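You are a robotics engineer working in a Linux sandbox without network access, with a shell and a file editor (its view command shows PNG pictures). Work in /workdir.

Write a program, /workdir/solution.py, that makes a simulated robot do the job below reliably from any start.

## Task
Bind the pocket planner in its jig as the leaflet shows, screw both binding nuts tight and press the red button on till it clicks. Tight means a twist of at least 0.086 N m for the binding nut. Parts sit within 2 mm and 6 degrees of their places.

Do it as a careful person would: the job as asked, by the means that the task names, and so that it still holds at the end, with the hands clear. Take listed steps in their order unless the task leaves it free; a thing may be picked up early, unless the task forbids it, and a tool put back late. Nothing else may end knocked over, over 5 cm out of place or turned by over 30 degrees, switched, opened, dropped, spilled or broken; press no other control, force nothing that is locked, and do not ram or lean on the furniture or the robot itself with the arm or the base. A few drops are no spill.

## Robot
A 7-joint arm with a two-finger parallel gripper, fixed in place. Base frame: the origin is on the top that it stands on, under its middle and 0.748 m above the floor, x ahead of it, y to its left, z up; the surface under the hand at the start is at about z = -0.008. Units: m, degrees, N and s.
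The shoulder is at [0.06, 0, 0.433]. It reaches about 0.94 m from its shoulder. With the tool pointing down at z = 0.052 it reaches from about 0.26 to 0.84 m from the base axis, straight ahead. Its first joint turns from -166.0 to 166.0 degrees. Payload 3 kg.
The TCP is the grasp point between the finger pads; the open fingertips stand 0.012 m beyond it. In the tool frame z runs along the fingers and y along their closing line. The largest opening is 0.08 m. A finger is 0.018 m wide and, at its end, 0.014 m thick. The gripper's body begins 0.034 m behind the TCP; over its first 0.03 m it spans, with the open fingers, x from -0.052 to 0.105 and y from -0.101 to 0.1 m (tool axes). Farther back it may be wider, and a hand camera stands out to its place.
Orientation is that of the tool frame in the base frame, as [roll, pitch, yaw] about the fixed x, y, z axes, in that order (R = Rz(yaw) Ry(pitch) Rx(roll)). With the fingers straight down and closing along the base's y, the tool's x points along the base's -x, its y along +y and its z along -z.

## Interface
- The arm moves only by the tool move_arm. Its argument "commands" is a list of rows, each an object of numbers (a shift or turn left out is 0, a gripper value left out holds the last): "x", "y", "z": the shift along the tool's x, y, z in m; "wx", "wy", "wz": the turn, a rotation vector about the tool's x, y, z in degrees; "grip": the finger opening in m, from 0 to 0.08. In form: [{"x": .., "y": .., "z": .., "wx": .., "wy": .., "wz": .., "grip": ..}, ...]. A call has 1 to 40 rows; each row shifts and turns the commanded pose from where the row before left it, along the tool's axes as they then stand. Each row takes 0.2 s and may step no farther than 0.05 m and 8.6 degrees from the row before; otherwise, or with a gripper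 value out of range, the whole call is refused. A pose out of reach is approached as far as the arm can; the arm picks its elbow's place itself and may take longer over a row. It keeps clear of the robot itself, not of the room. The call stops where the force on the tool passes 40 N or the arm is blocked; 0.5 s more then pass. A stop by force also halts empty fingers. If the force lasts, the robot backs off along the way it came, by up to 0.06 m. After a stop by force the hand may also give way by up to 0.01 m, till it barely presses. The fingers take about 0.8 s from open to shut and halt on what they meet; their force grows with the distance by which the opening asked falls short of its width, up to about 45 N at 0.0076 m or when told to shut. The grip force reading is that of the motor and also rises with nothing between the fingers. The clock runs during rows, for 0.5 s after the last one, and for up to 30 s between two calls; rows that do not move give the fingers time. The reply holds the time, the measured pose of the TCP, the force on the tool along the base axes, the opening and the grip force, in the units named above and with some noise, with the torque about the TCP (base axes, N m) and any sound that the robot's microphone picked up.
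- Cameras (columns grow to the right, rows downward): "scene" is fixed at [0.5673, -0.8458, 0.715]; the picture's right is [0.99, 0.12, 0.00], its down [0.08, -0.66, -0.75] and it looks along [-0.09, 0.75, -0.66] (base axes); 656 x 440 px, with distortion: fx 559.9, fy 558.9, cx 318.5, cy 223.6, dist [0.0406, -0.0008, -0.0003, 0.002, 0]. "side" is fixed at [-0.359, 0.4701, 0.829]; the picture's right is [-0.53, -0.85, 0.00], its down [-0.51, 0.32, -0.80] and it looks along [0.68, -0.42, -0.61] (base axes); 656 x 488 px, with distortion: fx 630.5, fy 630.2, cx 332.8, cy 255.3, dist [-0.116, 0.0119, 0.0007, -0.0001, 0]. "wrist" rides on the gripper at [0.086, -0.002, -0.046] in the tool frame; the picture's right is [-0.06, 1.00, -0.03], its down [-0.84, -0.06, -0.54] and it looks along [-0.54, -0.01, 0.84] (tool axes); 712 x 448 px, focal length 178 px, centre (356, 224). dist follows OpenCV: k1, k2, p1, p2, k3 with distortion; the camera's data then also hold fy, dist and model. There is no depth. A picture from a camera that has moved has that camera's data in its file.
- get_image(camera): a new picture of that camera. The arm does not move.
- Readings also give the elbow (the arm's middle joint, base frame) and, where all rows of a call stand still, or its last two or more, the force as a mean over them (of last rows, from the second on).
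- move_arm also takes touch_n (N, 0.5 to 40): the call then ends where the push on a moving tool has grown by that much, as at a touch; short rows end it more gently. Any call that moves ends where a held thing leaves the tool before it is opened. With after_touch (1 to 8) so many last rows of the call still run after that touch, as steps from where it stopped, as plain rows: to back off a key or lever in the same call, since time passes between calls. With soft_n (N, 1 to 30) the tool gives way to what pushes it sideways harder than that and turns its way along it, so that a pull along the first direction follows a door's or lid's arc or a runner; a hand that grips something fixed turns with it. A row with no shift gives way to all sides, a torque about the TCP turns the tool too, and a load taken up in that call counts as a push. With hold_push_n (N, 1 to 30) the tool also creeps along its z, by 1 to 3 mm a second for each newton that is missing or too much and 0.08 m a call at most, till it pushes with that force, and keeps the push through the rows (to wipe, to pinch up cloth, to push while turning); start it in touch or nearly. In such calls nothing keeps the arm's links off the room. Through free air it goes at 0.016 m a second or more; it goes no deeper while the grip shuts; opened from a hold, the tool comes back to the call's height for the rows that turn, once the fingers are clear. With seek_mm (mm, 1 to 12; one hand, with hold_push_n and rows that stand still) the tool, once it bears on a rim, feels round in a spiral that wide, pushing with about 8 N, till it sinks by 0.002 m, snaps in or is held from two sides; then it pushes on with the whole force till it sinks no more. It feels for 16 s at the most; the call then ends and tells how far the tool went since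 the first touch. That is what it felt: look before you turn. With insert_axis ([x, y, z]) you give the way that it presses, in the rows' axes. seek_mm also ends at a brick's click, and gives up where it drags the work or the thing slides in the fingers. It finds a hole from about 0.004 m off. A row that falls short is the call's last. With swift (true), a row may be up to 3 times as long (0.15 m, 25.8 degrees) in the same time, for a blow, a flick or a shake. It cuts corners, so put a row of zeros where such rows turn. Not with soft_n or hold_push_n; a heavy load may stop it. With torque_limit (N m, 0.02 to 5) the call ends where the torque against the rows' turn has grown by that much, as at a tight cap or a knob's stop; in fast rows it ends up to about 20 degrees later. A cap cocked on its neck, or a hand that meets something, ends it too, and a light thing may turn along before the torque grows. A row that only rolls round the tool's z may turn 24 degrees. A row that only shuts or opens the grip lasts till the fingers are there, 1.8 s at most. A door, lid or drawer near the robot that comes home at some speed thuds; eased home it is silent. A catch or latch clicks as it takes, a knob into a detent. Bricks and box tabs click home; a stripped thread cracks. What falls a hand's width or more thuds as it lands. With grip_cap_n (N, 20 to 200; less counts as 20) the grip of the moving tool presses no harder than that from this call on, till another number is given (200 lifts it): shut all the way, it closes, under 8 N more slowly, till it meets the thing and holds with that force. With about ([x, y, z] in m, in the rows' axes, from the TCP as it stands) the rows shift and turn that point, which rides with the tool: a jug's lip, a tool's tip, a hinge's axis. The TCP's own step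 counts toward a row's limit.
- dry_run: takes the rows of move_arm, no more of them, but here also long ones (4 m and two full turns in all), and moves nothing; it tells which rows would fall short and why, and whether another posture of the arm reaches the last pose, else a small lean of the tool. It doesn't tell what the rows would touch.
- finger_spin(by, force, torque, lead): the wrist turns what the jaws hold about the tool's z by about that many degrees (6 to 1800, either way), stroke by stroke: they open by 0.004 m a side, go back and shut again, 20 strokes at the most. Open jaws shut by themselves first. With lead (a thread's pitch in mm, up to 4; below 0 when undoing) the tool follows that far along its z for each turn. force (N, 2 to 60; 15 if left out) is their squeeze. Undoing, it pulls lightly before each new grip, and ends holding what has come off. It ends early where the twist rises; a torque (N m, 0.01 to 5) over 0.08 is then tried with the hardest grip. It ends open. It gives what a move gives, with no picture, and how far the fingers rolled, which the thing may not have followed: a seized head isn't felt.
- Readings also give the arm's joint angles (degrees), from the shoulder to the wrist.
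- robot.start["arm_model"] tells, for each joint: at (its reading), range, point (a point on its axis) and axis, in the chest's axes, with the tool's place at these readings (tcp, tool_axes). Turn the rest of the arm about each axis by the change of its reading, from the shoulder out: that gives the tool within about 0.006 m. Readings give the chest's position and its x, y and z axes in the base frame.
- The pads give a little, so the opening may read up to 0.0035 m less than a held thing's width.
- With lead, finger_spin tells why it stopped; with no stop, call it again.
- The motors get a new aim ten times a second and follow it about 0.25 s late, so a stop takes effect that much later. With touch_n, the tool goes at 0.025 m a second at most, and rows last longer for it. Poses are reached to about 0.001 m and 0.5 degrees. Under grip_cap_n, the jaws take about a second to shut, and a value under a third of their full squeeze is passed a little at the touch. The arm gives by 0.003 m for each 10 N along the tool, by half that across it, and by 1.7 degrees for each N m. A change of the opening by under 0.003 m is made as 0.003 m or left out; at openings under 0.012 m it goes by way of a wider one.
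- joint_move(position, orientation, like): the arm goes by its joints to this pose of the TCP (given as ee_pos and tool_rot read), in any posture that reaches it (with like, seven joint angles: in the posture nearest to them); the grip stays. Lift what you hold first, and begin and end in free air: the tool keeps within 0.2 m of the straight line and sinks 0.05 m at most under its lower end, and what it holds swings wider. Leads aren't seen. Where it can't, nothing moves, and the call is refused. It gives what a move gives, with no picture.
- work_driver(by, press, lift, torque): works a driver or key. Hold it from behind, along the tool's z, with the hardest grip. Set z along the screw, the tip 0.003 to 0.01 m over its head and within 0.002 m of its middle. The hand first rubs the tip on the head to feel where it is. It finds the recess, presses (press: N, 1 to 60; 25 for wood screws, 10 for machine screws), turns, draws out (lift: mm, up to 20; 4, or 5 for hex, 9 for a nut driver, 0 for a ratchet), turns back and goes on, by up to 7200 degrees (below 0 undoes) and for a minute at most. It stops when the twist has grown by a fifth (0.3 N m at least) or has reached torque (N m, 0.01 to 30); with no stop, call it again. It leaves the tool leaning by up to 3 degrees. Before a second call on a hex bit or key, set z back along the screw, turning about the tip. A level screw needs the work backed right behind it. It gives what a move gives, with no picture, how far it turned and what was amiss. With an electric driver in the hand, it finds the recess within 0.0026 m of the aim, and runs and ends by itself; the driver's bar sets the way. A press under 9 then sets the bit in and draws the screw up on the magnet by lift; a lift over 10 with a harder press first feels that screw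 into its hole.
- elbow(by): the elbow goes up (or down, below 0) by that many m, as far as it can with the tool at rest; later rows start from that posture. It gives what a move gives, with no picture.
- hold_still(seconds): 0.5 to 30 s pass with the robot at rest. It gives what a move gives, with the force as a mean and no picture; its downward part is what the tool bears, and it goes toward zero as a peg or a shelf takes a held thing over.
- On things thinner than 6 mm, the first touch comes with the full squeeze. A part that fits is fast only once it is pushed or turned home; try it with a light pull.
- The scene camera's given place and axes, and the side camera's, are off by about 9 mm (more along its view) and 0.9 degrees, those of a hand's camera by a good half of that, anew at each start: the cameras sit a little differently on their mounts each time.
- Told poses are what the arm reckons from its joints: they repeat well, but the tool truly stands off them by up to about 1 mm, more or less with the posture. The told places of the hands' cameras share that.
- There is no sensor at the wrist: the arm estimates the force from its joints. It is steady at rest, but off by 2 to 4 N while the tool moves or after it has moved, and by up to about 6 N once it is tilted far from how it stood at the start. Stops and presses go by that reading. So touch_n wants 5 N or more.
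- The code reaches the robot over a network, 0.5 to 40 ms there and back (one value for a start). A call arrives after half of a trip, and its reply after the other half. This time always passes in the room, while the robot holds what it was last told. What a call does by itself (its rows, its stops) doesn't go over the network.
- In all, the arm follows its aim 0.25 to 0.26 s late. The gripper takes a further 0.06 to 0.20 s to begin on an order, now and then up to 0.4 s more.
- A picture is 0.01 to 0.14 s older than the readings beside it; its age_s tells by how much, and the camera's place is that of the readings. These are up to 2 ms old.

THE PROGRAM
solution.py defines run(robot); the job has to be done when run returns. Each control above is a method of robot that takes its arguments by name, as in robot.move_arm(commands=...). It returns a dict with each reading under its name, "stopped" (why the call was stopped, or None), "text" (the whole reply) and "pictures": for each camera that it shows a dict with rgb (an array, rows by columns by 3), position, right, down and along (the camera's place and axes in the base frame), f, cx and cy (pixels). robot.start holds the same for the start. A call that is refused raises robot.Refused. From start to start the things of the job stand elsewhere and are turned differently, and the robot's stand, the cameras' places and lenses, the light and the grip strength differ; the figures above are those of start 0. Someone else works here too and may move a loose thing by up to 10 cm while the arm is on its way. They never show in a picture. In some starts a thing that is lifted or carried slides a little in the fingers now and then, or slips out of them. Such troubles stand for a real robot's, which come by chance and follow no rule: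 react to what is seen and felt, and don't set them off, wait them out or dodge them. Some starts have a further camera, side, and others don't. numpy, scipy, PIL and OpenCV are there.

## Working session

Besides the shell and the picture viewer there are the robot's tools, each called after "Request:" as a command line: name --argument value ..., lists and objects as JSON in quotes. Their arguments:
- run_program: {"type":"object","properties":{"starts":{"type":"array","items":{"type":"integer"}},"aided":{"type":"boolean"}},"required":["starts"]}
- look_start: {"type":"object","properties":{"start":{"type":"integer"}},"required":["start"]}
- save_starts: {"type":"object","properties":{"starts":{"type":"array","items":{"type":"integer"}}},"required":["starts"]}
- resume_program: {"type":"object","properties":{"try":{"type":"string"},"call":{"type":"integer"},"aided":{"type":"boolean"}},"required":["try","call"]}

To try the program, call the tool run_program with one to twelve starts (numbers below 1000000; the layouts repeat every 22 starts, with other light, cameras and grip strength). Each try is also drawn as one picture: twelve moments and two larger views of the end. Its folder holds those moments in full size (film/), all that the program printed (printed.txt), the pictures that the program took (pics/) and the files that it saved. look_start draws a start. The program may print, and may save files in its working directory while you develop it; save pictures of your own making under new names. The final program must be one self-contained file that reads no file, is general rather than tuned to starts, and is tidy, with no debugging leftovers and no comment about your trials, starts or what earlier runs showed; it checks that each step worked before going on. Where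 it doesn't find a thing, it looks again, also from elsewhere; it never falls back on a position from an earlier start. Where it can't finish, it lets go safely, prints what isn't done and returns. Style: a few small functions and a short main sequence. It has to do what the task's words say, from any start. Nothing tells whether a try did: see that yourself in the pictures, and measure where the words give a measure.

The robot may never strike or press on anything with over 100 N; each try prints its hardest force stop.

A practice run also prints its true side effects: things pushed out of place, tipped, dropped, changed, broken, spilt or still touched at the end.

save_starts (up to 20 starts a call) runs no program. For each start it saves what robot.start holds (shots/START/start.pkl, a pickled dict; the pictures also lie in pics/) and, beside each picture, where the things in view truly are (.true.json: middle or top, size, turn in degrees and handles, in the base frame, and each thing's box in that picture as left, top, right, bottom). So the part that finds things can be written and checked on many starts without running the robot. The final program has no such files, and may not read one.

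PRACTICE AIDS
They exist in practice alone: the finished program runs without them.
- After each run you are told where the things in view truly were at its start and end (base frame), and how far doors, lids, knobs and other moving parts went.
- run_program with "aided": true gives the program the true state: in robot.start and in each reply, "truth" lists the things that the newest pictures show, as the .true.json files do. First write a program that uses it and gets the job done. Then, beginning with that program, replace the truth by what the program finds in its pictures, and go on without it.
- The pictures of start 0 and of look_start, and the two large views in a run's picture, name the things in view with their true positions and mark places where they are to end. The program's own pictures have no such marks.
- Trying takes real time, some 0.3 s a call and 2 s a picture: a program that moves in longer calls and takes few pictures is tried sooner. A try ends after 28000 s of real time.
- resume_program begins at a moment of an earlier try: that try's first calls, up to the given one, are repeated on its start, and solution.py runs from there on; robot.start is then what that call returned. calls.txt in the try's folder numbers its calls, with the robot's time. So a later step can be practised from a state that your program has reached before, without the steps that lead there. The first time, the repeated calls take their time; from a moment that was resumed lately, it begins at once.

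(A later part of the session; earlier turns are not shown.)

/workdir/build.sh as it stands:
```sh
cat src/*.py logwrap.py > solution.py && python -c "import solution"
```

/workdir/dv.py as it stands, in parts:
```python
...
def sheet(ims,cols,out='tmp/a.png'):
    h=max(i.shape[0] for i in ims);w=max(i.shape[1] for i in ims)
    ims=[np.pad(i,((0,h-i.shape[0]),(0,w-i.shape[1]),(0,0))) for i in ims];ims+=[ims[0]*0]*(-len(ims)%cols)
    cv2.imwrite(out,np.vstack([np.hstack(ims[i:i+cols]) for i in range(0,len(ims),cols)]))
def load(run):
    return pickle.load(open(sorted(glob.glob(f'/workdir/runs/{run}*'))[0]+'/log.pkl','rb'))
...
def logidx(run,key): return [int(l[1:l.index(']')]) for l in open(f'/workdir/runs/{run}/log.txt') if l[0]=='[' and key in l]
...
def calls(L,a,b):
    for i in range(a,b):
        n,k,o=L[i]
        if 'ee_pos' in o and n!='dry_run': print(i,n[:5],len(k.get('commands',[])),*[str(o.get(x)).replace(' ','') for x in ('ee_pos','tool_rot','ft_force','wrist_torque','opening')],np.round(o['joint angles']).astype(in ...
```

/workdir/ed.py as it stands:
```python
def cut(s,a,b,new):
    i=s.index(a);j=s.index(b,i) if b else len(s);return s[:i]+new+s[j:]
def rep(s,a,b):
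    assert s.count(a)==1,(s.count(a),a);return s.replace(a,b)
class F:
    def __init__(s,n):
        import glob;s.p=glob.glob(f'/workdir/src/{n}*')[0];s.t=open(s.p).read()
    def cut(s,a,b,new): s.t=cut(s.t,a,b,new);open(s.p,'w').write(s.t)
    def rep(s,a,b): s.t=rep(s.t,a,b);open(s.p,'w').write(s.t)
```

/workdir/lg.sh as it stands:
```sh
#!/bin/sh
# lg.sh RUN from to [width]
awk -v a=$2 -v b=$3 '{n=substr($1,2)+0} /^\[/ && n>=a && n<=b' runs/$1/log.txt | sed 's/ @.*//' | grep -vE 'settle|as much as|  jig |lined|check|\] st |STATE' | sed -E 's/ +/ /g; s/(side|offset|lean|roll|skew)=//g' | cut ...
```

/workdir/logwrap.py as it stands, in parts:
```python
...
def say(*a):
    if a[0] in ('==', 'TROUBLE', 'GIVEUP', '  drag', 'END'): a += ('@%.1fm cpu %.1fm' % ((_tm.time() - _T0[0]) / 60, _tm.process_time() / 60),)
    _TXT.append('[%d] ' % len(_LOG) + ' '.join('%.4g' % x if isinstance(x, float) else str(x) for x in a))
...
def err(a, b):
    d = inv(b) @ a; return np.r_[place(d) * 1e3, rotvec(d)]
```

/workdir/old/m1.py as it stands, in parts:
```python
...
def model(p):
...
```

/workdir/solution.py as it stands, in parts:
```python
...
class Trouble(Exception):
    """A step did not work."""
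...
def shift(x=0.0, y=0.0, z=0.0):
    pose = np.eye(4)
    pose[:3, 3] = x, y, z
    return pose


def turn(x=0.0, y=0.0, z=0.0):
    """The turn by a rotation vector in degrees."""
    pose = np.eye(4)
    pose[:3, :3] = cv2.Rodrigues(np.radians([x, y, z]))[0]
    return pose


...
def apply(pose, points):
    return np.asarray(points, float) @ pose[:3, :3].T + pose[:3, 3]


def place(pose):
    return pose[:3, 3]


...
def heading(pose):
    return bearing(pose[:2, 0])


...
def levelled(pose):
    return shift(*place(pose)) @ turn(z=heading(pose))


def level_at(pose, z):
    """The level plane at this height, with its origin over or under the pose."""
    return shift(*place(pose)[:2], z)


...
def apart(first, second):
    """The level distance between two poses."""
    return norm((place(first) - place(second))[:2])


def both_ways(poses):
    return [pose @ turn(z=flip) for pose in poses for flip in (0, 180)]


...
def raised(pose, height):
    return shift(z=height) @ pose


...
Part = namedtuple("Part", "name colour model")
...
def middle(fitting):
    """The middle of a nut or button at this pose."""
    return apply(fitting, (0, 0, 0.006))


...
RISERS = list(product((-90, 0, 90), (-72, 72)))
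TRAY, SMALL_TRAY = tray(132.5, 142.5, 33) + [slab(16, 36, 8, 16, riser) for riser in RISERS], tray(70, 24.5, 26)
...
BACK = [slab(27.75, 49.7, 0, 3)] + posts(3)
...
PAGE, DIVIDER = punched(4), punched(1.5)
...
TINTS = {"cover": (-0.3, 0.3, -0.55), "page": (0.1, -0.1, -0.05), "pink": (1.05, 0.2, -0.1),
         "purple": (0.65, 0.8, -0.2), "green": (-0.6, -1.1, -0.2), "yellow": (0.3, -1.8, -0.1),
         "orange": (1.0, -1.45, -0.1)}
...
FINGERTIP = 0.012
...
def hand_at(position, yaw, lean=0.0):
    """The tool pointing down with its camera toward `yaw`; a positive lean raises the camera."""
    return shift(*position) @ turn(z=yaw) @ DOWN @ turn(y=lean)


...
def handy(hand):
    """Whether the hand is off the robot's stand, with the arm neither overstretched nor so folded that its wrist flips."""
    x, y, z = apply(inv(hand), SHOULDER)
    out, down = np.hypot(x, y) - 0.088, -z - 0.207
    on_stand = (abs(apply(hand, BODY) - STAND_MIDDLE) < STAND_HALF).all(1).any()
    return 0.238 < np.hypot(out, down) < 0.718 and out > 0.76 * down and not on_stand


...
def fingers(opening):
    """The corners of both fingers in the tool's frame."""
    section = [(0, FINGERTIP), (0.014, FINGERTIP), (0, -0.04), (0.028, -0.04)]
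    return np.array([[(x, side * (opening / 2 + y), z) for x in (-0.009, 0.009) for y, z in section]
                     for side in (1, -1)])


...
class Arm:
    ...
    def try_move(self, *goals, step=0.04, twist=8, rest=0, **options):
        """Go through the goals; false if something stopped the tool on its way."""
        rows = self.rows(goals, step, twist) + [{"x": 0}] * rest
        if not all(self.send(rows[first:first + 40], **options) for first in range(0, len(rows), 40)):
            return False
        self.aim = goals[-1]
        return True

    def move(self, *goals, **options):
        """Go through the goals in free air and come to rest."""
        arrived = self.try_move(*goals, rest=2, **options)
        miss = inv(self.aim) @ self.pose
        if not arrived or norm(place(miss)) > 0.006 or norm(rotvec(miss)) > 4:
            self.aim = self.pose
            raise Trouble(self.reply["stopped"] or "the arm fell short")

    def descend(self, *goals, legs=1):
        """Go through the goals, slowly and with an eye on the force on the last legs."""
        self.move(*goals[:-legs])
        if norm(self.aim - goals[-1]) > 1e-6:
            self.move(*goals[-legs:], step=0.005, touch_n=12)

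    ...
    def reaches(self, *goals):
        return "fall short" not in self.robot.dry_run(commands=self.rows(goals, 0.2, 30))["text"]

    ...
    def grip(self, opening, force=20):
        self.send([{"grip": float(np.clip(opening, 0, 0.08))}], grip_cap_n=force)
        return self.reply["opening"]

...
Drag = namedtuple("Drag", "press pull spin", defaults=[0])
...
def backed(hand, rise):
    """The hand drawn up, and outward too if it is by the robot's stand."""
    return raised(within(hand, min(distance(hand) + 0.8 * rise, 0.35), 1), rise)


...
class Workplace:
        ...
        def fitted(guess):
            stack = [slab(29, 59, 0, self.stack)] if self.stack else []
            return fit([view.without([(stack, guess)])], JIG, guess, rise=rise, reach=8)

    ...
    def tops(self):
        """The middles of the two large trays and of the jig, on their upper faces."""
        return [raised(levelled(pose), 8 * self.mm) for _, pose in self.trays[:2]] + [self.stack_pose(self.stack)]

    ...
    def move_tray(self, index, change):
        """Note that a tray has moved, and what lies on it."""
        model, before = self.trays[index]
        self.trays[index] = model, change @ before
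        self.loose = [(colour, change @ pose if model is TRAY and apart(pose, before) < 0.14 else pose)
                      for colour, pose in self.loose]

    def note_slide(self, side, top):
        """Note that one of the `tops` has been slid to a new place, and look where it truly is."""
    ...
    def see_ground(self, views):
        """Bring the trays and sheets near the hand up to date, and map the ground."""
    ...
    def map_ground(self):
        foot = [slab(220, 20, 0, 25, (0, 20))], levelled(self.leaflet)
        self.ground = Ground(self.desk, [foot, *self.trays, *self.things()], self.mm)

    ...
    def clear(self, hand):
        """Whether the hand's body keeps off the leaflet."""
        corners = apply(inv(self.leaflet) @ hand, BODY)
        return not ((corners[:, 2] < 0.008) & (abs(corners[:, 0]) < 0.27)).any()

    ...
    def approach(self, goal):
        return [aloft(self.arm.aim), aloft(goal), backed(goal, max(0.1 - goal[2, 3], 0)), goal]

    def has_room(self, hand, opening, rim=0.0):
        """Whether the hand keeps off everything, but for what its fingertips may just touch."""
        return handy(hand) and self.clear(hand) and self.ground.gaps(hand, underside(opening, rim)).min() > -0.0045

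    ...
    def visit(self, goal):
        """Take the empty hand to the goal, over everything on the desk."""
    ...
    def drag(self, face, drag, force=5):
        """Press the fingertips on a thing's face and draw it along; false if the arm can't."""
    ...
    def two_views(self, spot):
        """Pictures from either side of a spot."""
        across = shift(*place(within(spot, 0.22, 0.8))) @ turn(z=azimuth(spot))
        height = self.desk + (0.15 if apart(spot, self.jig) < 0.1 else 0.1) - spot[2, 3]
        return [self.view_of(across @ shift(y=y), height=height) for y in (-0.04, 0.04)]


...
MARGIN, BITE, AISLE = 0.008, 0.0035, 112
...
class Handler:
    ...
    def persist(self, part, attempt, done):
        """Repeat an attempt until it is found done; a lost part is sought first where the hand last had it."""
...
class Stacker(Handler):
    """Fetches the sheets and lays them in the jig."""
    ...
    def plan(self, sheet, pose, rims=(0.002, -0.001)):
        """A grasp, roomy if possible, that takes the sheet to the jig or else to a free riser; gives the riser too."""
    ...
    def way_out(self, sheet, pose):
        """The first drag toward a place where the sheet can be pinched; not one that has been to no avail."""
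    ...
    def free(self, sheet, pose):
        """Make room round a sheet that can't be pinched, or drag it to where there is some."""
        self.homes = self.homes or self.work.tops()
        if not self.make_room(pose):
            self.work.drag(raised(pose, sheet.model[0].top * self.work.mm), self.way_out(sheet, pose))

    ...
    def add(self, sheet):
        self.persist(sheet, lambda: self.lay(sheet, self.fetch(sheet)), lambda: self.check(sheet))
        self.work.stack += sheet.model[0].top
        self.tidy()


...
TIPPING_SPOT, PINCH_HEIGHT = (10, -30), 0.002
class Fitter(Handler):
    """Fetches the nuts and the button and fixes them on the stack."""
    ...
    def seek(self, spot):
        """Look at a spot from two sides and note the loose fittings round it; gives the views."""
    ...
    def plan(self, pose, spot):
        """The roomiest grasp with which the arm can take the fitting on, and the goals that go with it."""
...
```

View /workdir/tmp/a.png

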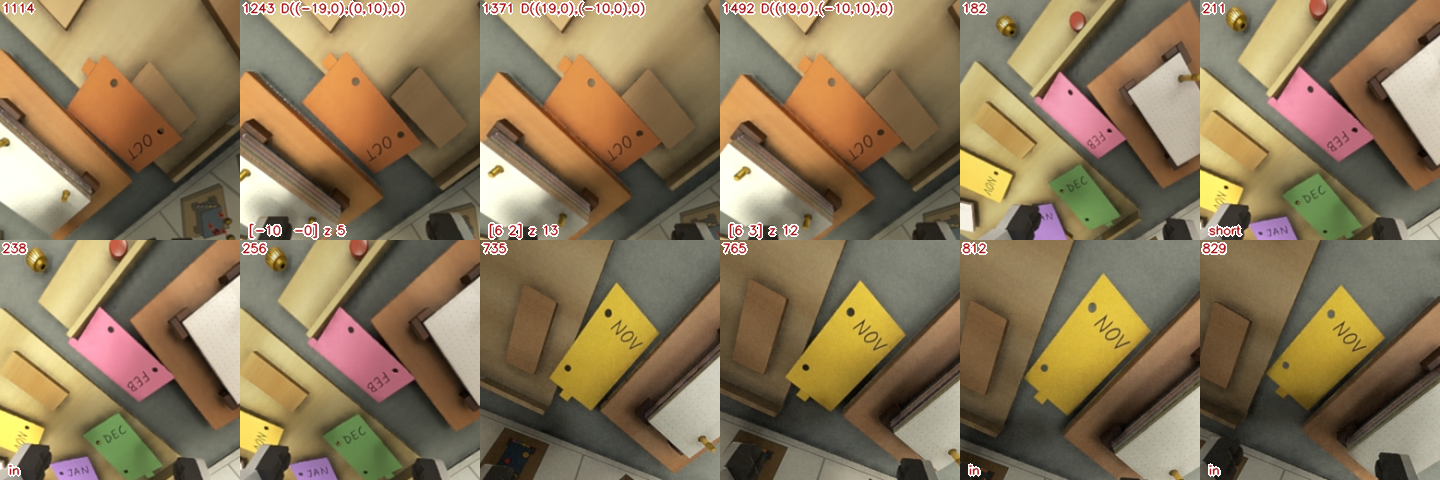

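```bash
cd /workdir && export PYTHONPATH=$PYTHONPATH:.:tmp && grep -c "Refused swing" runs/039*/log.txt | tr '\n' ' ' | sed 's/runs.039_start//g; s/.log.txt//g'; echo; python3 -c "
from dv import *
for s in 122,124,129,143:
    r='039_start%d'%s;L=load(r);i=logidx(r,'fell short')[0];print(r,i,logidx(r,'Refused swing'));calls(L,i-4,i)
" | cut -c1-190
```

```text
122:0 123:3 124:0 125:0 126:0 127:0 128:0 129:0 130:0 134:0 138:0 143:0 
039_start122 315 []
311 move_ 40 [0.4781,0.303,0.0517] [179.9,-0.2,-75.5] [1.7,3.0,0.0] [-0.29,0.07,0.01] 0.0 [ 44  41  -5 127  15  13 -80] stopped in row 11: the force on the tool changed by as much 
312 move_ 27 [0.4485,0.2956,0.0516] [-179.1,0.2,-75.8] [9.6,3.8,10.1] [-0.3,-0.03,-0.05] 0.0 [ 44  39  -4 133  16   7 -79] 
313 move_ 2 [0.4442,0.2945,0.0962] [179.9,-0.1,-75.7] [1.7,2.8,-1.2] [-0.37,0.06,-0.09] 0.0 [ 46  32  -6 136  14  13 -77] 
314 move_ 4 [0.4296,0.337,0.1221] [179.1,-12.3,-75.0] [1.3,0.2,-0.6] [0.02,-0.09,-0.13] 0.0 [ 67  32 -21 130   2  28 -59] 
039_start124 922 []
918 move_ 40 [0.3977,0.3719,0.04] [180.0,0.0,-76.5] [1.3,1.2,1.2] [0.0,0.1,-0.09] 0.0 [ 55  42  -5 128  18  10 -69] stopped in row 13: the force on the tool changed by as much 
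919 move_ 10 [0.3921,0.3707,0.04] [-179.3,0.3,-76.7] [12.2,2.5,9.5] [0.0,0.12,-0.01] 0.0 [ 56  42  -4 130  18   8 -69] 
920 move_ 2 [0.3867,0.3689,0.0846] [180.0,0.1,-76.3] [0.4,1.3,-0.6] [0.16,-0.1,-0.02] 0.0 [ 58  34  -6 134  17  13 -68] 
921 move_ 4 [0.3728,0.4114,0.1138] [179.4,-12.4,-75.9] [0.5,0.4,0.1] [0.07,0.02,0.15] 0.0 [ 76  35 -20 125   6  31 -50] 
039_start129 228 []
224 move_ 40 [0.3868,0.379,0.044] [-179.9,-0.2,-97.2] [-0.4,0.1,0.6] [0.01,-0.1,0.01] 0.0 [ 44  41   3 129 -14  10 -23] stopped in row 8: the force on the tool changed by as much a
225 move_ 30 [0.3511,0.3848,0.0437] [-179.2,0.2,-97.4] [9.8,-0.9,9.7] [0.03,-0.22,0.04] 0.0 [ 49  40   1 133 -14   6 -19] 
226 move_ 2 [0.3464,0.3846,0.0881] [-180.0,0.1,-97.3] [0.5,1.0,-0.2] [-0.02,0.06,0.0] 0.0 [ 46  32   5 137 -13  11 -20] 
227 move_ 4 [0.348,0.4283,0.1198] [179.1,-12.2,-97.0] [-1.2,-0.3,-1.4] [0.01,-0.24,-0.07] 0.0 [ 52  32   5 123 -12  36 -16] 
039_start143 477 []
473 move_ 40 [0.4334,-0.0979,0.0492] [-179.9,-0.1,113.8] [0.8,-1.3,0.1] [0.17,0.0,0.32] 0.0 [-12  35   3 148  30  -4  27] stopped in row 10: the force on the tool changed by as much 
474 move_ 26 [0.4041,-0.1119,0.0472] [179.4,0.2,114.0] [10.0,4.0,10.1] [0.08,-0.03,0.38] 0.0 [-20  35   8 152  28  -9  24] 
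475 move_ 2 [0.3997,-0.1126,0.0933] [-180.0,0.1,113.5] [0.4,-1.2,0.1] [0.11,0.02,0.39] 0.0 [-13  25   2 157  30  -2  25] 
476 move_ 4 [0.4151,-0.1534,0.1178] [-179.4,-12.2,113.1] [0.5,0.8,-0.5] [-0.04,0.14,0.28] 0.0 [-20  21  -2 149  25  22  20] 
```

```bash
cd /workdir && grep -h "Stopped" runs/03*/printed.txt | cut -c1-90 | sort | uniq -c; grep -h "passed its limit\|blocked" runs/03[689]*/log.txt | grep STOP | sed 's/^[^ ]* *//' | cut -c1-100 | sed 's/row [0-9]*//' | sort | uniq -c; export PYTHONPATH=$PYTHONPATH:.:tmp; python3 seq.py 039_start130 50 120 6; ./lg.sh 039_start130 33 110 100
```

```text
      1 Stopped, because the back cover is not in its place. Not done: back cover, page block, pin
      1 Stopped, because the binding nut is not in its place. Not done: binding nut, button
      1 Stopped, because the button is not in its place. Not done: button
      1 Stopped, because the leaflet and the sheets could not be made out. Not done: the whole job
      1 STOP move_arm stopped in : the arm was blocked (forearm on something outside); the commanded p
      4 STOP move_arm stopped in : the force on the tool passed its limit at 40 N (the readings are fr
      6 STOP move_arm stopped in : the force on the tool passed its limit at 40 N (the readings are fro
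[33] leaflet 214 (np.float64(-84.0865553673805), np.float64(30.058283125023358), array([-0.04, -0.13
[33] read 0.17 0.46 [0 1 2 3 4]
[33] stock 13 [('cover', 84, 56, 0.14), ('cover', 80, 56, 0.27), ('page', 99, 100, 0.25), ('page', 1
[33] tray [ 1.43 2.35 -0.76] 0.9419 0.764 0.5441
[33] tray [ 0.91 -1.1 -0.42] 0.9484 0.8959 0.4601
[33] tray [ -18.54 -190.02 79.48] 1.025 0.7878 0.8761
[33] == back cover
[38] recognise 0 [(175, 0, 10)]
[44] measure [-0.06 0.12 -0.02 -0.11 -0.2 0.02] 0.9511 0.7917
[44] tray 0 [ 0.22 -1.68 -0.07] 0.5881 0.5885
[44] tray 2 [ 1.87 -0.51 0.18] 0.7009 0.5571
[46] plan Grasp(spot=(0, 0, 0), width=56, -90, 0, 0) 2 r 0.4729 tilt [ 0.44 10.23] z 9.744 
[52] hover [-0.26 -0.41 0.03 0.13 0.66 -0.04] 0.9636 0.6667
[56] DROP [-40.65 -52.26 70. ]
[56] TROUBLE dropped
[63] change inf
[63] == back cover
[68] recognise 86 []
[72] recognise 86 []
[76] recognise 86 []
[80] recognise 86 []
[94] recognise 86 []
[98] recognise 86 []
[102] recognise 86 []
[106] recognise 86 []
```

View /workdir/tmp/a.png

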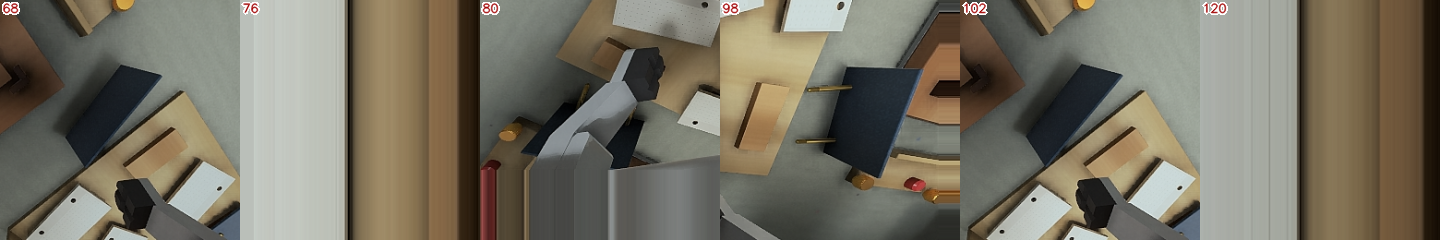

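```bash
cd /workdir && export PYTHONPATH=$PYTHONPATH:.:tmp && cat > tmp/e4.py <<'E'
from ed import F
f=F('50')
f.rep("self.tints, self.loose, self.trays = {}, [], []","self.tints, self.loose, self.trays, self.homes = {}, [], [], {}")
f.cut("    def tops(self):","    def free_risers","")
f.cut("    def note_slide(","    def see_ground",'''    def slide_tray(self, index, way):
        """Slide a tray to a place given in millimetres from its home; false if it is there or can't be reached."""
        pose = levelled(self.trays[index][1])
        goal = self.homes.setdefault(index, pose) @ shift(*np.multiply(way, self.mm))
        pull = place(inv(pose) @ goal)[:2] / self.mm
        if norm(pull) < 15 or not any(self.drag(raised(pose, 8 * self.mm), Drag((x, -6), pull), 22) for x in (0, 20, -20, 40, -40)):
            return False
        self.move_tray(index, shift(*place(goal) - place(pose)))
        self.see_ground(self.two_views(goal))
        say('  drag tray', index, way, pull, 'left', err(goal, levelled(self.trays[index][1]))[[0, 1, 5]])
        return True

    def tidy(self):
        """Slide the trays back to where they stood."""
        for index, _ in product(self.homes, range(3)):
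            with suppress(Trouble):
                self.slide_tray(index, (0, 0))
        self.homes.clear()

''')
f.rep('''                arm.try_move(raised(arm.aim, 0.015), backed(arm.aim, 0.05))
''','''                arm.try_move(raised(arm.aim, 0.02), backed(arm.aim, 0.05), rest=2)
                arm.aim = arm.pose
''')
f=F('60')
f.rep("self.handles, self.dragged, self.homes, self.slid = [], [], [], set()","self.handles, self.dragged, self.slides = [], [], iter(())")
f.cut("    def make_room(","    def way_out",'''    def make_room(self, pose, way):
        """Slide a tray some way off the jig if the sheet lies between them; false if that is of no use."""
        work = self.work
        index = min((0, 1), key=lambda index: apart(work.trays[index][1], pose))
        on_tray, on_jig = ((inv(levelled(thing)) @ pose)[0, 3] / work.mm for thing in (work.trays[index][1], work.jig))
        return abs(on_tray) > 105 and 55 < abs(on_jig) < AISLE - abs(on_tray) and work.slide_tray(index, (-np.sign(on_tray) * way, 0))

''')
f.cut("    def free(self","    def see_held",'''    def free(self, sheet, pose):
        """Make room round a sheet that can't be pinched, or drag it to where there is some."""
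        way = next(self.slides, 0)
        if way and self.make_room(pose, way):
            self.dragged.clear()
        else:
            self.work.drag(raised(pose, sheet.model[0].top * self.work.mm), self.way_out(sheet, pose))

''')
f.rep("MARGIN, BITE, AISLE = 0.008, 0.0035, 112","MARGIN, BITE, AISLE = 0.008, 0.0035, 300")
f.rep('''        self.persist(sheet, lambda''','''        self.slides = iter((40, 40, 0, 0, 70, 70))
        self.persist(sheet, lambda''')
f.rep("        self.tidy()\n","        self.work.tidy()\n")
f=F('70')
f.rep('''                spot = pose
        raise Trouble(f"the {part.name} is not to be seen")
''','''                spot = pose
        work.slide_tray(2, WIDER_GAP)
        raise Trouble(f"the {part.name} is not to be seen")

    def make_room(self, pose):
        """Slide the small tray off the jig if the fitting lies between them; false if that is of no use."""
        x, y, z = apply(inv(levelled(self.work.trays[2][1])), middle(pose)) / self.work.mm
        return abs(x) < 80 and 26 < y < 55 and z < 18 and self.work.slide_tray(2, WIDER_GAP)
''')
f.rep("TIPPING_SPOT, PINCH_HEIGHT = (10, -30), 0.002","TIPPING_SPOT, WIDER_GAP, PINCH_HEIGHT = (10, -30), (0, -35), 0.002")
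f.rep('''            hand, goals = self.plan(pose, spot)
''','''            if self.make_room(pose):
                continue
            hand, goals = self.plan(pose, spot)
''')
f.rep('''                return self.work.fitted.append(spot)
''','''                self.work.fitted.append(spot)
                return self.work.tidy()
''')
E
python3 tmp/e4.py && sh build.sh && python3 lint.py; cat > tmp/x1.py <<'E'

def steps(work, order):
    def go():
        work.see_ground(work.two_views(work.trays[2][1])); Fitter(work).seek(work.trays[2][1]); work.map_ground()
        for i, way in (0, (-40, 0)), (1, (40, 0)), (1, (70, 0)), (2, WIDER_GAP):
            try: work.slide_tray(i, way) or say('  drag tray NO', i)
            except Trouble as t: say('TROUBLE', t)
        work.tidy()
    yield 'x', go
E
cat src/*.py tmp/x1.py logwrap.py > solution.py
```

```text
unused truth_now
no attr Handler see_held 1229
```

Request:
run_program --starts '[128,129,143,138]' --aided true

```text
start 128: the program ran to its end; ended at 341 s after 187 calls; force stops 1, the hardest at 40 N; side effects: none; picture: runs/040_start128/film.png
truly, at the start (base frame, m): binding jig middle [0.479, 0.238, 0.017], turned -9.0 degrees; back cover middle [0.334, 0.081, 0.03], turned 10.0 degrees; page block middle [0.192, 0.318, 0.017], turned -1.0 degrees; pink divider middle [0.729, 0.213, 0.016], turned -169.0 degrees; page block middle [0.276, 0.309, 0.017], turned -1.0 degrees; purple divider middle [0.682, 0.053, 0.016], turned 32.0 degrees; page block middle [0.363, 0.307, 0.017], turned 178.0 degrees; green divider middle [0.77, 0.081, 0.016], turned 21.0 degrees; page block middle [0.176, 0.189, 0.017], turned -9.0 degrees; yellow divider middle [0.649, 0.18, 0.016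], turned 0.0 degrees; page block middle [0.845, 0.104, 0.017], turned 21.0 degrees; orange divider middle [0.809, 0.226, 0.016], turned 18.0 degrees; front cover middle [0.263, 0.178, 0.018], turned -9.0 degrees; binding nut middle [0.444, 0.06, 0.013], turned -154.0 degrees; binding nut middle [0.492, 0.077, 0.013], turned -28.0 degrees; cover button middle [0.56, 0.05, 0.012], turned 117.0 degrees
truly, at the end (base frame, m): binding jig middle [0.481, 0.238, 0.017], turned -7.0 degrees; back cover middle [0.341, 0.078, 0.029], turned 0.0 degrees; page block middle [0.21, 0.316, 0.017], turned -1.0 degrees; pink divider middle [0.691, 0.202, 0.016], turned -170.0 degrees; page block middle [0.294, 0.313, 0.017], turned -1.0 degrees; purple divider middle [0.642, 0.041, 0.016], turned 32.0 degrees; page block middle [0.382, 0.307, 0.017], turned 179.0 degrees; green divider middle [0.732, 0.061, 0.016], turned 46.0 degrees; page block middle [0.196, 0.187, 0.017], turned -9.0 degrees; yellow divider middle [0.61, 0.169, 0.016], turned -1.0 degrees; page block middle [0.805, 0.091, 0.017], turned 20.0 degrees; orange divider middle [0.774, 0.218, 0.016], turned 27.0 degrees; front cover middle [0.29, 0.175, 0.018], turned -13.0 degrees; binding nut middle [0.443, 0.046, 0.013], turned -162.0 degrees; binding nut middle [0.493, 0.056, 0.013], turned -37.0 degrees; cover button middle [0.557, 0.022, 0.012], turned 109.0 degrees
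The planner is bound.

start 129: the program ran to its end; ended at 294 s after 161 calls; force stops 1, the hardest at 59 N; side effects: none; picture: runs/040_start129/film.png
truly, at the start (base frame, m): binding jig middle [0.388, 0.378, 0.014], turned -7.0 degrees; back cover middle [0.238, 0.275, 0.034], turned 178.0 degrees; page block middle [0.725, 0.261, 0.015], turned 32.0 degrees; pink divider middle [0.545, 0.251, 0.014], turned 10.0 degrees; page block middle [0.154, 0.407, 0.015], turned 5.0 degrees; purple divider middle [0.639, 0.397, 0.014], turned 148.0 degrees; page block middle [0.245, 0.409, 0.015], turned -168.0 degrees; green divider middle [0.548, 0.399, 0.014], turned 169.0 degrees; page block middle [0.071, 0.262, 0.015], turned -8.0 degrees; yellow divider middle [0.63, 0.256, 0.014], turned 15.0 degrees; page block middle [0.16, 0.266, 0.015], turned 174.0 degrees; orange divider middle [0.721, 0.395, 0.014], turned 156.0 degrees; front cover middle [0.066, 0.4, 0.017], turned -7.0 degrees; binding nut middle [0.367, 0.237, 0.011], turned -16.0 degrees; binding nut middle [0.455, 0.2, 0.006], turned -3.0 degrees; cover button middle [0.401, 0.248, 0.01], turned -2.0 degrees
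truly, at the end (base frame, m): binding jig middle [0.388, 0.378, 0.014], turned -7.0 degrees; back cover middle [0.216, 0.276, 0.034], turned -179.0 degrees; page block middle [0.708, 0.255, 0.015], turned 25.0 degrees; pink divider middle [0.524, 0.26, 0.014], turned 8.0 degrees; page block middle [0.126, 0.403, 0.015], turned 8.0 degrees; purple divider middle [0.623, 0.402, 0.014], turned 146.0 degrees; page block middle [0.217, 0.41, 0.015], turned -165.0 degrees; green divider middle [0.532, 0.407, 0.014], turned 167.0 degrees; page block middle [0.051, 0.254, 0.015], turned -5.0 degrees; yellow divider middle [0.613, 0.266, 0.014], turned 19.0 degrees; page block middle [0.14, 0.262, 0.015], turned 177.0 degrees; orange divider middle [0.705, 0.397, 0.014], turned 155.0 degrees; front cover middle [0.038, 0.392, 0.017], turned -4.0 degrees; binding nut middle [0.365, 0.217, 0.011], turned -24.0 degrees; binding nut middle [0.453, 0.177, 0.006], turned -9.0 degrees; cover button middle [0.4, 0.223, 0.01], turned -10.0 degrees
The planner is bound.

start 143: the program ran to its end; ended at 375 s after 207 calls; force stops 1, the hardest at 42 N; side effects: none; picture: runs/040_start143/film.png
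truly, at the start (base frame, m): binding jig middle [0.432, -0.097, 0.011], turned -157.0 degrees; back cover middle [0.505, 0.1, 0.03], turned 37.0 degrees; page block middle [0.713, 0.132, 0.011], turned -154.0 degrees; pink divider middle [0.259, -0.264, 0.01], turned -160.0 degrees; page block middle [0.658, 0.073, 0.011], turned -152.0 degrees; purple divider middle [0.321, -0.211, 0.01], turned -155.0 degrees; page block middle [0.598, 0.012, 0.011], turned -139.0 degrees; green divider middle [0.173, -0.16, 0.01], turned 46.0 degrees; page block middle [0.112, -0.218, 0.011], turned 29.0 degrees; yellow divider middle [0.243, -0.108, 0.01], turned 41.0 degrees; page block middle [0.561, 0.165, 0.011], turned -140.0 degrees; orange divider middle [0.19, -0.316, 0.01], turned 26.0 degrees; front cover middle [0.62, 0.216, 0.012], turned 33.0 degrees; binding nut middle [0.351, 0.078, 0.008], turned 2.0 degrees; binding nut middle [0.321, 0.048, 0.008], turned 88.0 degrees; cover button middle [0.301, 0.01, 0.007], turned -25.0 degrees
truly, at the end (base frame, m): binding jig middle [0.432, -0.097, 0.011], turned -157.0 degrees; back cover middle [0.501, 0.085, 0.03], turned 39.0 degrees; page block middle [0.708, 0.123, 0.011], turned -152.0 degrees; pink divider middle [0.273, -0.25, 0.009], turned -171.0 degrees; page block middle [0.654, 0.063, 0.011], turned -151.0 degrees; purple divider middle [0.327, -0.207, 0.01], turned -158.0 degrees; page block middle [0.596, 0.0, 0.011], turned -137.0 degrees; green divider middle [0.181, -0.15, 0.01], turned 81.0 degrees; page block middle [0.104, -0.218, 0.011], turned 14.0 degrees; yellow divider middle [0.245, -0.104, 0.01], turned 41.0 degrees; page block middle [0.545, 0.14, 0.011], turned -132.0 degrees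; orange divider middle [0.193, -0.313, 0.01], turned 26.0 degrees; front cover middle [0.612, 0.203, 0.012], turned 36.0 degrees; binding nut middle [0.335, 0.083, 0.008], turned 3.0 degrees; binding nut middle [0.304, 0.05, 0.008], turned 87.0 degrees; cover button middle [0.287, 0.015, 0.007], turned -24.0 degrees
The planner is bound.

start 138: the program ran to its end; ended at 298 s after 163 calls; force stops 0; side effects: none; picture: runs/040_start138/film.png
truly, at the start (base frame, m): binding jig middle [0.263, 0.355, 0.009], turned -89.0 degrees; back cover middle [0.171, 0.498, 0.03], turned -156.0 degrees; page block middle [0.286, 0.695, 0.012], turned 115.0 degrees; pink divider middle [0.345, 0.114, 0.011], turned -79.0 degrees; page block middle [0.213, 0.018, 0.012], turned -100.0 degrees; purple divider middle [0.192, 0.191, 0.011], turned -91.0 degrees; page block middle [0.307, 0.52, 0.012], turned -82.0 degrees; green divider middle [0.203, 0.108, 0.011], turned 82.0 degrees; page block middle [0.142, 0.678, 0.012], turned -96.0 degrees; yellow divider middle [0.355, 0.024, 0.011], turned -88.0 degrees; page block middle [0.149, 0.591, 0.012], turned -73.0 degrees; orange divider middle [0.332, 0.209, 0.011], turned -90.0 degrees; front cover middle [0.291, 0.611, 0.013], turned -79.0 degrees; binding nut middle [0.107, 0.378, 0.007], turned -114.0 degrees; binding nut middle [0.127, 0.293, 0.007], turned 173.0 degrees; cover button middle [0.107, 0.341, 0.006], turned -158.0 degrees
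truly, at the end (base frame, m): binding jig middle [0.263, 0.355, 0.009], turned -89.0 degrees; back cover middle [0.171, 0.504, 0.03], turned -158.0 degrees; page block middle [0.29, 0.699, 0.012], turned 114.0 degrees; pink divider middle [0.345, 0.111, 0.011], turned -80.0 degrees; page block middle [0.211, 0.017, 0.012], turned -100.0 degrees; purple divider middle [0.191, 0.189, 0.011], turned -92.0 degrees; page block middle [0.308, 0.523, 0.012], turned -83.0 degrees; green divider middle [0.199, 0.108, 0.011], turned 78.0 degrees; page block middle [0.146, 0.684, 0.012], turned -97.0 degrees; yellow divider middle [0.354, 0.022, 0.011], turned -88.0 degrees; page block middle [0.151, 0.598, 0.012], turned -74.0 degrees; orange divider middle [0.332, 0.206, 0.011], turned -91.0 degrees; front cover middle [0.293, 0.614, 0.013], turned -80.0 degrees; binding nut middle [0.075, 0.372, 0.007], turned -114.0 degrees; binding nut middle [0.095, 0.287, 0.007], turned 173.0 degrees; cover button middle [0.066, 0.334, -0.002], turned -1.0 degrees
The planner is bound.
```

```bash
cd /workdir && sh build.sh; for s in 128 129 143 138; do grep "drag tray\|TROUBLE\|limit\|blocked\|SOUND" runs/040_start$s/log.txt | sed -E 's/\.[0-9]*//g; s/ +/ /g' | cut -c1-100; echo; done; export PYTHONPATH=$PYTHONPATH:.:tmp; python3 -c "
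from dv import *
for s in 128,129:
    L=load('040_start%d'%s)
    for i,(n,k,o) in enumerate(L):
        if k.get('hold_push_n'): print(i,len(k['commands']),np.subtract(o['ee_pos'],L[i-1][2]['ee_pos'])*1e3,o['ft_force'],o['text'][-90:].replace('\n','|') if i<70 else '')
"
```

```text
[63] drag tray 0 (-40, 0) [-40 -0] left [ 0 -0 0]
[79] drag tray 1 (40, 0) [40 0] left [0 0 0]
[95] drag tray 1 (70, 0) [30 0] left [0 0 0]
[104] STOP move_arm stopped in row 27: the force on the tool passed its limit at 40 N (the readings 
[111] drag tray 2 (0, -35) [ -0 -35] left [ -3 -15 7]
[127] drag tray 0 (0, 0) [40 0] left [0 0 0]
[144] drag tray 1 (0, 0) [-70 -0] left [0 0 0]
[158] drag tray 2 (0, 0) [-7 19] left [-7 19 8]
[172] drag tray 2 (0, 0) [-7 19] left [-7 19 7]
[186] drag tray 2 (0, 0) [-7 19] left [-7 19 8]

[69] drag tray 0 (-40, 0) [-40 0] left [0 0 0]
[78] STOP move_arm stopped in row 3: the force on the tool passed its limit at 59 N (the readings ar
[87] drag tray 1 (40, 0) [40 0] left [0 0 0]
[105] drag tray 1 (70, 0) [30 0] left [0 0 0]
[123] drag tray 2 (0, -35) [ 0 -35] left [-3 -8 9]
[141] drag tray 0 (0, 0) [40 0] left [0 0 0]
[160] drag tray 1 (0, 0) [-70 0] left [0 0 0]

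[67] drag tray 0 (-40, 0) [-40 0] left [ 1 3 -0]
[76] STOP move_arm stopped in row 8: the force on the tool passed its limit at 42 N (the readings ar
[85] drag tray 1 (40, 0) [40 0] left [0 3 0]
[101] drag tray 1 (70, 0) [30 3] left [-0 0 0]
[121] drag tray 2 (0, -35) [ -0 -35] left [ 0 -19 0]
[139] drag tray 0 (0, 0) [41 3] left [ 0 -0 -0]
[158] drag tray 1 (0, 0) [-70 -0] left [3 3 0]
[174] drag tray 2 (0, 0) [ 0 15] left [ 0 15 0]
[190] drag tray 2 (0, 0) [ 0 15] left [ 0 16 0]
[206] drag tray 2 (0, 0) [ 0 15] left [-0 16 0]

[67] drag tray 0 (-40, 0) [-40 0] left [ 0 -0 1]
[87] drag tray 1 (40, 0) [40 0] left [0 0 0]
[105] drag tray 1 (70, 0) [30 -0] left [0 3 2]
[123] drag tray 2 (0, -35) [ 0 -35] left [ 0 -2 -0]
[141] drag tray 0 (0, 0) [40 -0] left [ 2 -2 1]
[162] drag tray 1 (0, 0) [-68 0] left [0 0 2]

55 31 [-38.2   7.2  -0.3] [9.2, -0.7, 22.3] 0.0, 0.4331]|chest axes: [[1.0, 0.0, 0.0002], [0.0, 1.0, 0.0002], [-0.0002, -0.0002, 1.0]]
71 31 [43.3 13.5  0.4] [-7.0, -1.7, 22.0] 
87 25 [30.5  9.7  0.2] [-6.5, -1.5, 21.6] 
103 28 [ -1.3 -32.5  -0.2] [0.0, 0.1, 1.3] 
119 31 [40.5 -5.1 -4.7] [-10.9, 2.1, 21.9] 
135 40 [-48.5 -16.2  -1.9] [7.6, 3.3, 21.8] 
136 12 [-16.1  -5.4   0. ] [3.0, 0.8, 22.8] 
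59 30 [-39.1  -1.2  -0.3] [4.7, -2.2, 23.9] 002, 0.4328]|chest axes: [[1.0, 0.0, 0.0001], [0.0, 1.0, 0.0003], [-0.0001, -0.0003, 1.0]]
77 30 [ 3.1 -0.1 -4.8] [-1.0, 0.4, -0.1] 
95 23 [32.2  1.9  0. ] [-8.3, 1.1, 20.8] 
113 27 [  2.4 -32.3  -0.1] [-0.7, 8.9, 21.9] 
131 30 [37.9  3.6 -0.4] [-8.0, -0.6, 24.8] 
149 40 [-51.4   2.    0.1] [9.5, 1.3, 21.3] 
150 10 [-15.9   1.4  -0.2] [0.6, 1.2, 24.3] 
```

```bash
cd /workdir && export PYTHONPATH=$PYTHONPATH:.:tmp && cat > tmp/e5.py <<'E'
from ed import F
f=F('50')
f.rep("self.homes = {}, [], [], {}","self.homes = {}, [], [], []")
f.cut("    def slide_tray(","    def see_ground",'''    def tray_holds(self, index):
        """Poses and openings with which the tool has room to pinch a tray by a free riser or by its wall."""
        (model, pose), sheets = self.trays[index], [inv(pose) for colour, pose in self.loose if colour in TINTS]
        if model is TRAY:
            opening, yaw, spots = 0.044, 90, [(x, y + along, 10) for along in (0, 24, -24) for x, y in RISERS]
        else:
            opening, yaw, spots = 0.015, 0, [(x, 22, 20) for x in (0, 30, -30, 58, -58)]
        hands = [hand_at(spot + [0, 0, FINGERTIP], heading(pose) + yaw) for spot in apply(pose, np.multiply(spots, self.mm))]
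        for hand in sorted(both_ways(hands), key=strain):
            beside = all((abs(apply(sheet @ hand, fingers(opening)[:, :6])[..., :2]) > (0.03, 0.052)).any(2).all() for sheet in sheets)
            if beside and self.has_room(hand, opening):
                yield hand, opening

    def note_homes(self):
        self.homes = self.homes or [levelled(pose) for _, pose in self.trays]

    def slide_tray(self, index, way):
        """Slide a tray to a place given in millimetres from its home; false if it is there or can't be held."""
        self.note_homes()
        arm, pose, goal = self.arm, levelled(self.trays[index][1]), self.homes[index] @ shift(*np.multiply(way, self.mm))
        for hand, opening in self.tray_holds(index) if apart(pose, goal) > 0.015 else ():
            end = goal @ inv(pose) @ hand
            if handy(end) and self.clear(end) and arm.reaches(*self.approach(hand), end):
                self.visit(backed(hand, 0.05))
                arm.grip(opening)
                arm.descend(raised(hand, 0.015), hand)
                arm.grip(0, 45)
                start = levelled(arm.pose)
                arm.try_move(end, step=0.003, twist=1, rest=2, touch_n=15)
                self.move_tray(index, level_at(arm.pose, start[2, 3]) @ turn(z=heading(arm.pose)) @ inv(start))
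                say('  drag tray', index, way, err(goal, pose)[[0, 1, 5]], arm.reply["opening"], arm.reply["ft_force"], err(hand, pose)[:2])
                arm.grip(opening)
                arm.move(raised(arm.aim, 0.015), backed(arm.aim, 0.05))
                self.map_ground()
                return True
        return False

    def tidy(self):
        """Slide the trays back to where they stood."""
        for index, _ in product(range(len(self.homes)), range(2)):
            with suppress(Trouble):
                self.slide_tray(index, (0, 0))
        self.homes = []

''')
f.rep("def drag(self, face, drag, force=5):","def drag(self, face, drag):")
f.rep("hold_push_n=force","hold_push_n=5")
f.rep('''"""Press the fingertips on a thing's face and draw it along; false if the arm can't."""''','''"""Press the fingertips on a sheet's face and draw it along."""''')
f.rep('''                arm.aim = arm.pose
                return True
        return False
''','''                arm.aim = arm.pose
                return
''')
f=F('60')
f.rep("        way = next(self.slides, 0)\n","        self.work.note_homes()\n        way = next(self.slides, 0)\n")
f.rep("iter((40, 40, 0, 0, 70, 70))","iter((40, 40, 40, 70, 70, 70))")
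E
python3 tmp/e5.py && sh build.sh && python3 lint.py; cat > tmp/x1.py <<'E'

def steps(work, order):
    def go():
        st = Stacker(work)
        st.add(Part("back cover", "cover", BACK)); st.add(Part("pink divider", "pink", DIVIDER))
        work.arm.grip(.08); work.see_ground(Fitter(work).seek(work.trays[2][1]))
        for i, way in (0, (-40, 0)), (1, (40, 0)), (1, (70, 0)), (2, WIDER_GAP):
            try: work.slide_tray(i, way) or say('  drag tray NO', i)
            except Trouble as t: say('TROUBLE', t)
            work.arm.grip(.08); work.see_ground(work.two_views(work.trays[i][1] @ shift((.13, -.13, 0)[i])))
        work.tidy()
    yield 'x', go
E
cat src/*.py tmp/x1.py logwrap.py > solution.py
```

```text
unused truth_now
no attr Handler see_held 1253
```

Request:
run_program --starts '[128,129,143]' --aided true

```text
start 128: the program ran to its end; ended at 372 s after 222 calls; force stops 0; side effects: none; picture: runs/041_start128/film.png
truly, at the start (base frame, m): binding jig middle [0.479, 0.238, 0.017], turned -9.0 degrees; back cover middle [0.334, 0.081, 0.03], turned 10.0 degrees; page block middle [0.192, 0.318, 0.017], turned -1.0 degrees; pink divider middle [0.729, 0.213, 0.016], turned -169.0 degrees; page block middle [0.276, 0.309, 0.017], turned -1.0 degrees; purple divider middle [0.682, 0.053, 0.016], turned 32.0 degrees; page block middle [0.363, 0.307, 0.017], turned 178.0 degrees; green divider middle [0.77, 0.081, 0.016], turned 21.0 degrees; page block middle [0.176, 0.189, 0.017], turned -9.0 degrees; yellow divider middle [0.649, 0.18, 0.016], turned 0.0 degrees; page block middle [0.845, 0.104, 0.017], turned 21.0 degrees; orange divider middle [0.809, 0.226, 0.016], turned 18.0 degrees; front cover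 middle [0.263, 0.178, 0.018], turned -9.0 degrees; binding nut middle [0.444, 0.06, 0.013], turned -154.0 degrees; binding nut middle [0.492, 0.077, 0.013], turned -28.0 degrees; cover button middle [0.56, 0.05, 0.012], turned 117.0 degrees
truly, at the end (base frame, m): binding jig middle [0.479, 0.238, 0.017], turned -9.0 degrees; back cover middle [0.479, 0.238, 0.051], turned -9.0 degrees; page block middle [0.191, 0.318, 0.017], turned -1.0 degrees; pink divider middle [0.479, 0.234, 0.034], turned -9.0 degrees; page block middle [0.275, 0.309, 0.017], turned -1.0 degrees; purple divider middle [0.682, 0.051, 0.016], turned 32.0 degrees; page block middle [0.362, 0.307, 0.017], turned 178.0 degrees; green divider middle [0.771, 0.079, 0.016], turned 20.0 degrees; page block middle [0.175, 0.189, 0.017], turned -9.0 degrees; yellow divider middle [0.649, 0.178, 0.016], turned 0.0 degrees; page block middle [0.845, 0.102, 0.017], turned 21.0 degrees; orange divider middle [0.809, 0.224, 0.016], turned 18.0 degrees; front cover middle [0.262, 0.178, 0.018], turned -9.0 degrees; binding nut middle [0.443, 0.061, 0.013], turned -155.0 degrees; binding nut middle [0.491, 0.077, 0.013], turned -29.0 degrees; cover button middle [0.559, 0.05, 0.012], turned 116.0 degrees
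The planner is bound.

start 129: the program ran to its end; ended at 406 s after 232 calls; force stops 0; side effects: none; picture: runs/041_start129/film.png
truly, at the start (base frame, m): binding jig middle [0.388, 0.378, 0.014], turned -7.0 degrees; back cover middle [0.238, 0.275, 0.034], turned 178.0 degrees; page block middle [0.725, 0.261, 0.015], turned 32.0 degrees; pink divider middle [0.545, 0.251, 0.014], turned 10.0 degrees; page block middle [0.154, 0.407, 0.015], turned 5.0 degrees; purple divider middle [0.639, 0.397, 0.014], turned 148.0 degrees; page block middle [0.245, 0.409, 0.015], turned -168.0 degrees; green divider middle [0.548, 0.399, 0.014], turned 169.0 degrees; page block middle [0.071, 0.262, 0.015], turned -8.0 degrees; yellow divider middle [0.63, 0.256, 0.014], turned 15.0 degrees; page block middle [0.16, 0.266, 0.015], turned 174.0 degrees; orange divider middle [0.721, 0.395, 0.014], turned 156.0 degrees; front cover middle [0.066, 0.4, 0.017], turned -7.0 degrees; binding nut middle [0.367, 0.237, 0.011], turned -16.0 degrees; binding nut middle [0.455, 0.2, 0.006], turned -3.0 degrees; cover button middle [0.401, 0.248, 0.01], turned -2.0 degrees
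truly, at the end (base frame, m): binding jig middle [0.388, 0.378, 0.014], turned -7.0 degrees; back cover middle [0.388, 0.377, 0.046], turned -7.0 degrees; page block middle [0.726, 0.26, 0.015], turned 32.0 degrees; pink divider middle [0.387, 0.374, 0.03], turned -7.0 degrees; page block middle [0.154, 0.405, 0.015], turned 6.0 degrees; purple divider middle [0.64, 0.397, 0.014], turned 148.0 degrees; page block middle [0.246, 0.409, 0.015], turned -168.0 degrees; green divider middle [0.549, 0.399, 0.014], turned 169.0 degrees; page block middle [0.073, 0.26, 0.015], turned -8.0 degrees; yellow divider middle [0.631, 0.256, 0.014], turned 15.0 degrees; page block middle [0.162, 0.264, 0.015], turned 175.0 degrees; orange divider middle [0.722, 0.394, 0.014], turned 156.0 degrees; front cover middle [0.067, 0.398, 0.017], turned -7.0 degrees; binding nut middle [0.367, 0.237, 0.011], turned -16.0 degrees; binding nut middle [0.455, 0.175, 0.006], turned -1.0 degrees; cover button middle [0.4, 0.248, 0.01], turned -2.0 degrees
The planner is bound.

start 143: the program ran to its end; ended at 401 s after 231 calls; force stops 0; side effects: none; picture: runs/041_start143/film.png
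truly, at the start (base frame, m): binding jig middle [0.432, -0.097, 0.011], turned -157.0 degrees; back cover middle [0.505, 0.1, 0.03], turned 37.0 degrees; page block middle [0.713, 0.132, 0.011], turned -154.0 degrees; pink divider middle [0.259, -0.264, 0.01], turned -160.0 degrees; page block middle [0.658, 0.073, 0.011], turned -152.0 degrees; purple divider middle [0.321, -0.211, 0.01], turned -155.0 degrees; page block middle [0.598, 0.012, 0.011], turned -139.0 degrees; green divider middle [0.173, -0.16, 0.01], turned 46.0 degrees; page block middle [0.112, -0.218, 0.011], turned 29.0 degrees; yellow divider middle [0.243, -0.108, 0.01], turned 41.0 degrees; page block middle [0.561, 0.165, 0.011], turned -140.0 degrees; orange divider middle [0.19, -0.316, 0.01], turned 26.0 degrees; front cover middle [0.62, 0.216, 0.012], turned 33.0 degrees; binding nut middle [0.351, 0.078, 0.008], turned 2.0 degrees; binding nut middle [0.321, 0.048, 0.008], turned 88.0 degrees; cover button middle [0.301, 0.01, 0.007], turned -25.0 degrees
truly, at the end (base frame, m): binding jig middle [0.432, -0.097, 0.011], turned -157.0 degrees; back cover middle [0.431, -0.097, 0.044], turned -157.0 degrees; page block middle [0.713, 0.133, 0.011], turned -153.0 degrees; pink divider middle [0.43, -0.093, 0.027], turned -157.0 degrees; page block middle [0.658, 0.074, 0.011], turned -152.0 degrees; purple divider middle [0.322, -0.211, 0.01], turned -155.0 degrees; page block middle [0.599, 0.013, 0.011], turned -138.0 degrees; green divider middle [0.174, -0.16, 0.01], turned 46.0 degrees; page block middle [0.114, -0.22, 0.011], turned 29.0 degrees; yellow divider middle [0.243, -0.108, 0.01], turned 42.0 degrees; page block middle [0.561, 0.165, 0.011], turned -140.0 degrees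; orange divider middle [0.192, -0.317, 0.01], turned 26.0 degrees; front cover middle [0.619, 0.217, 0.012], turned 34.0 degrees; binding nut middle [0.352, 0.077, 0.008], turned 2.0 degrees; binding nut middle [0.321, 0.048, 0.008], turned 88.0 degrees; cover button middle [0.301, 0.011, 0.007], turned -24.0 degrees
The planner is bound.
```

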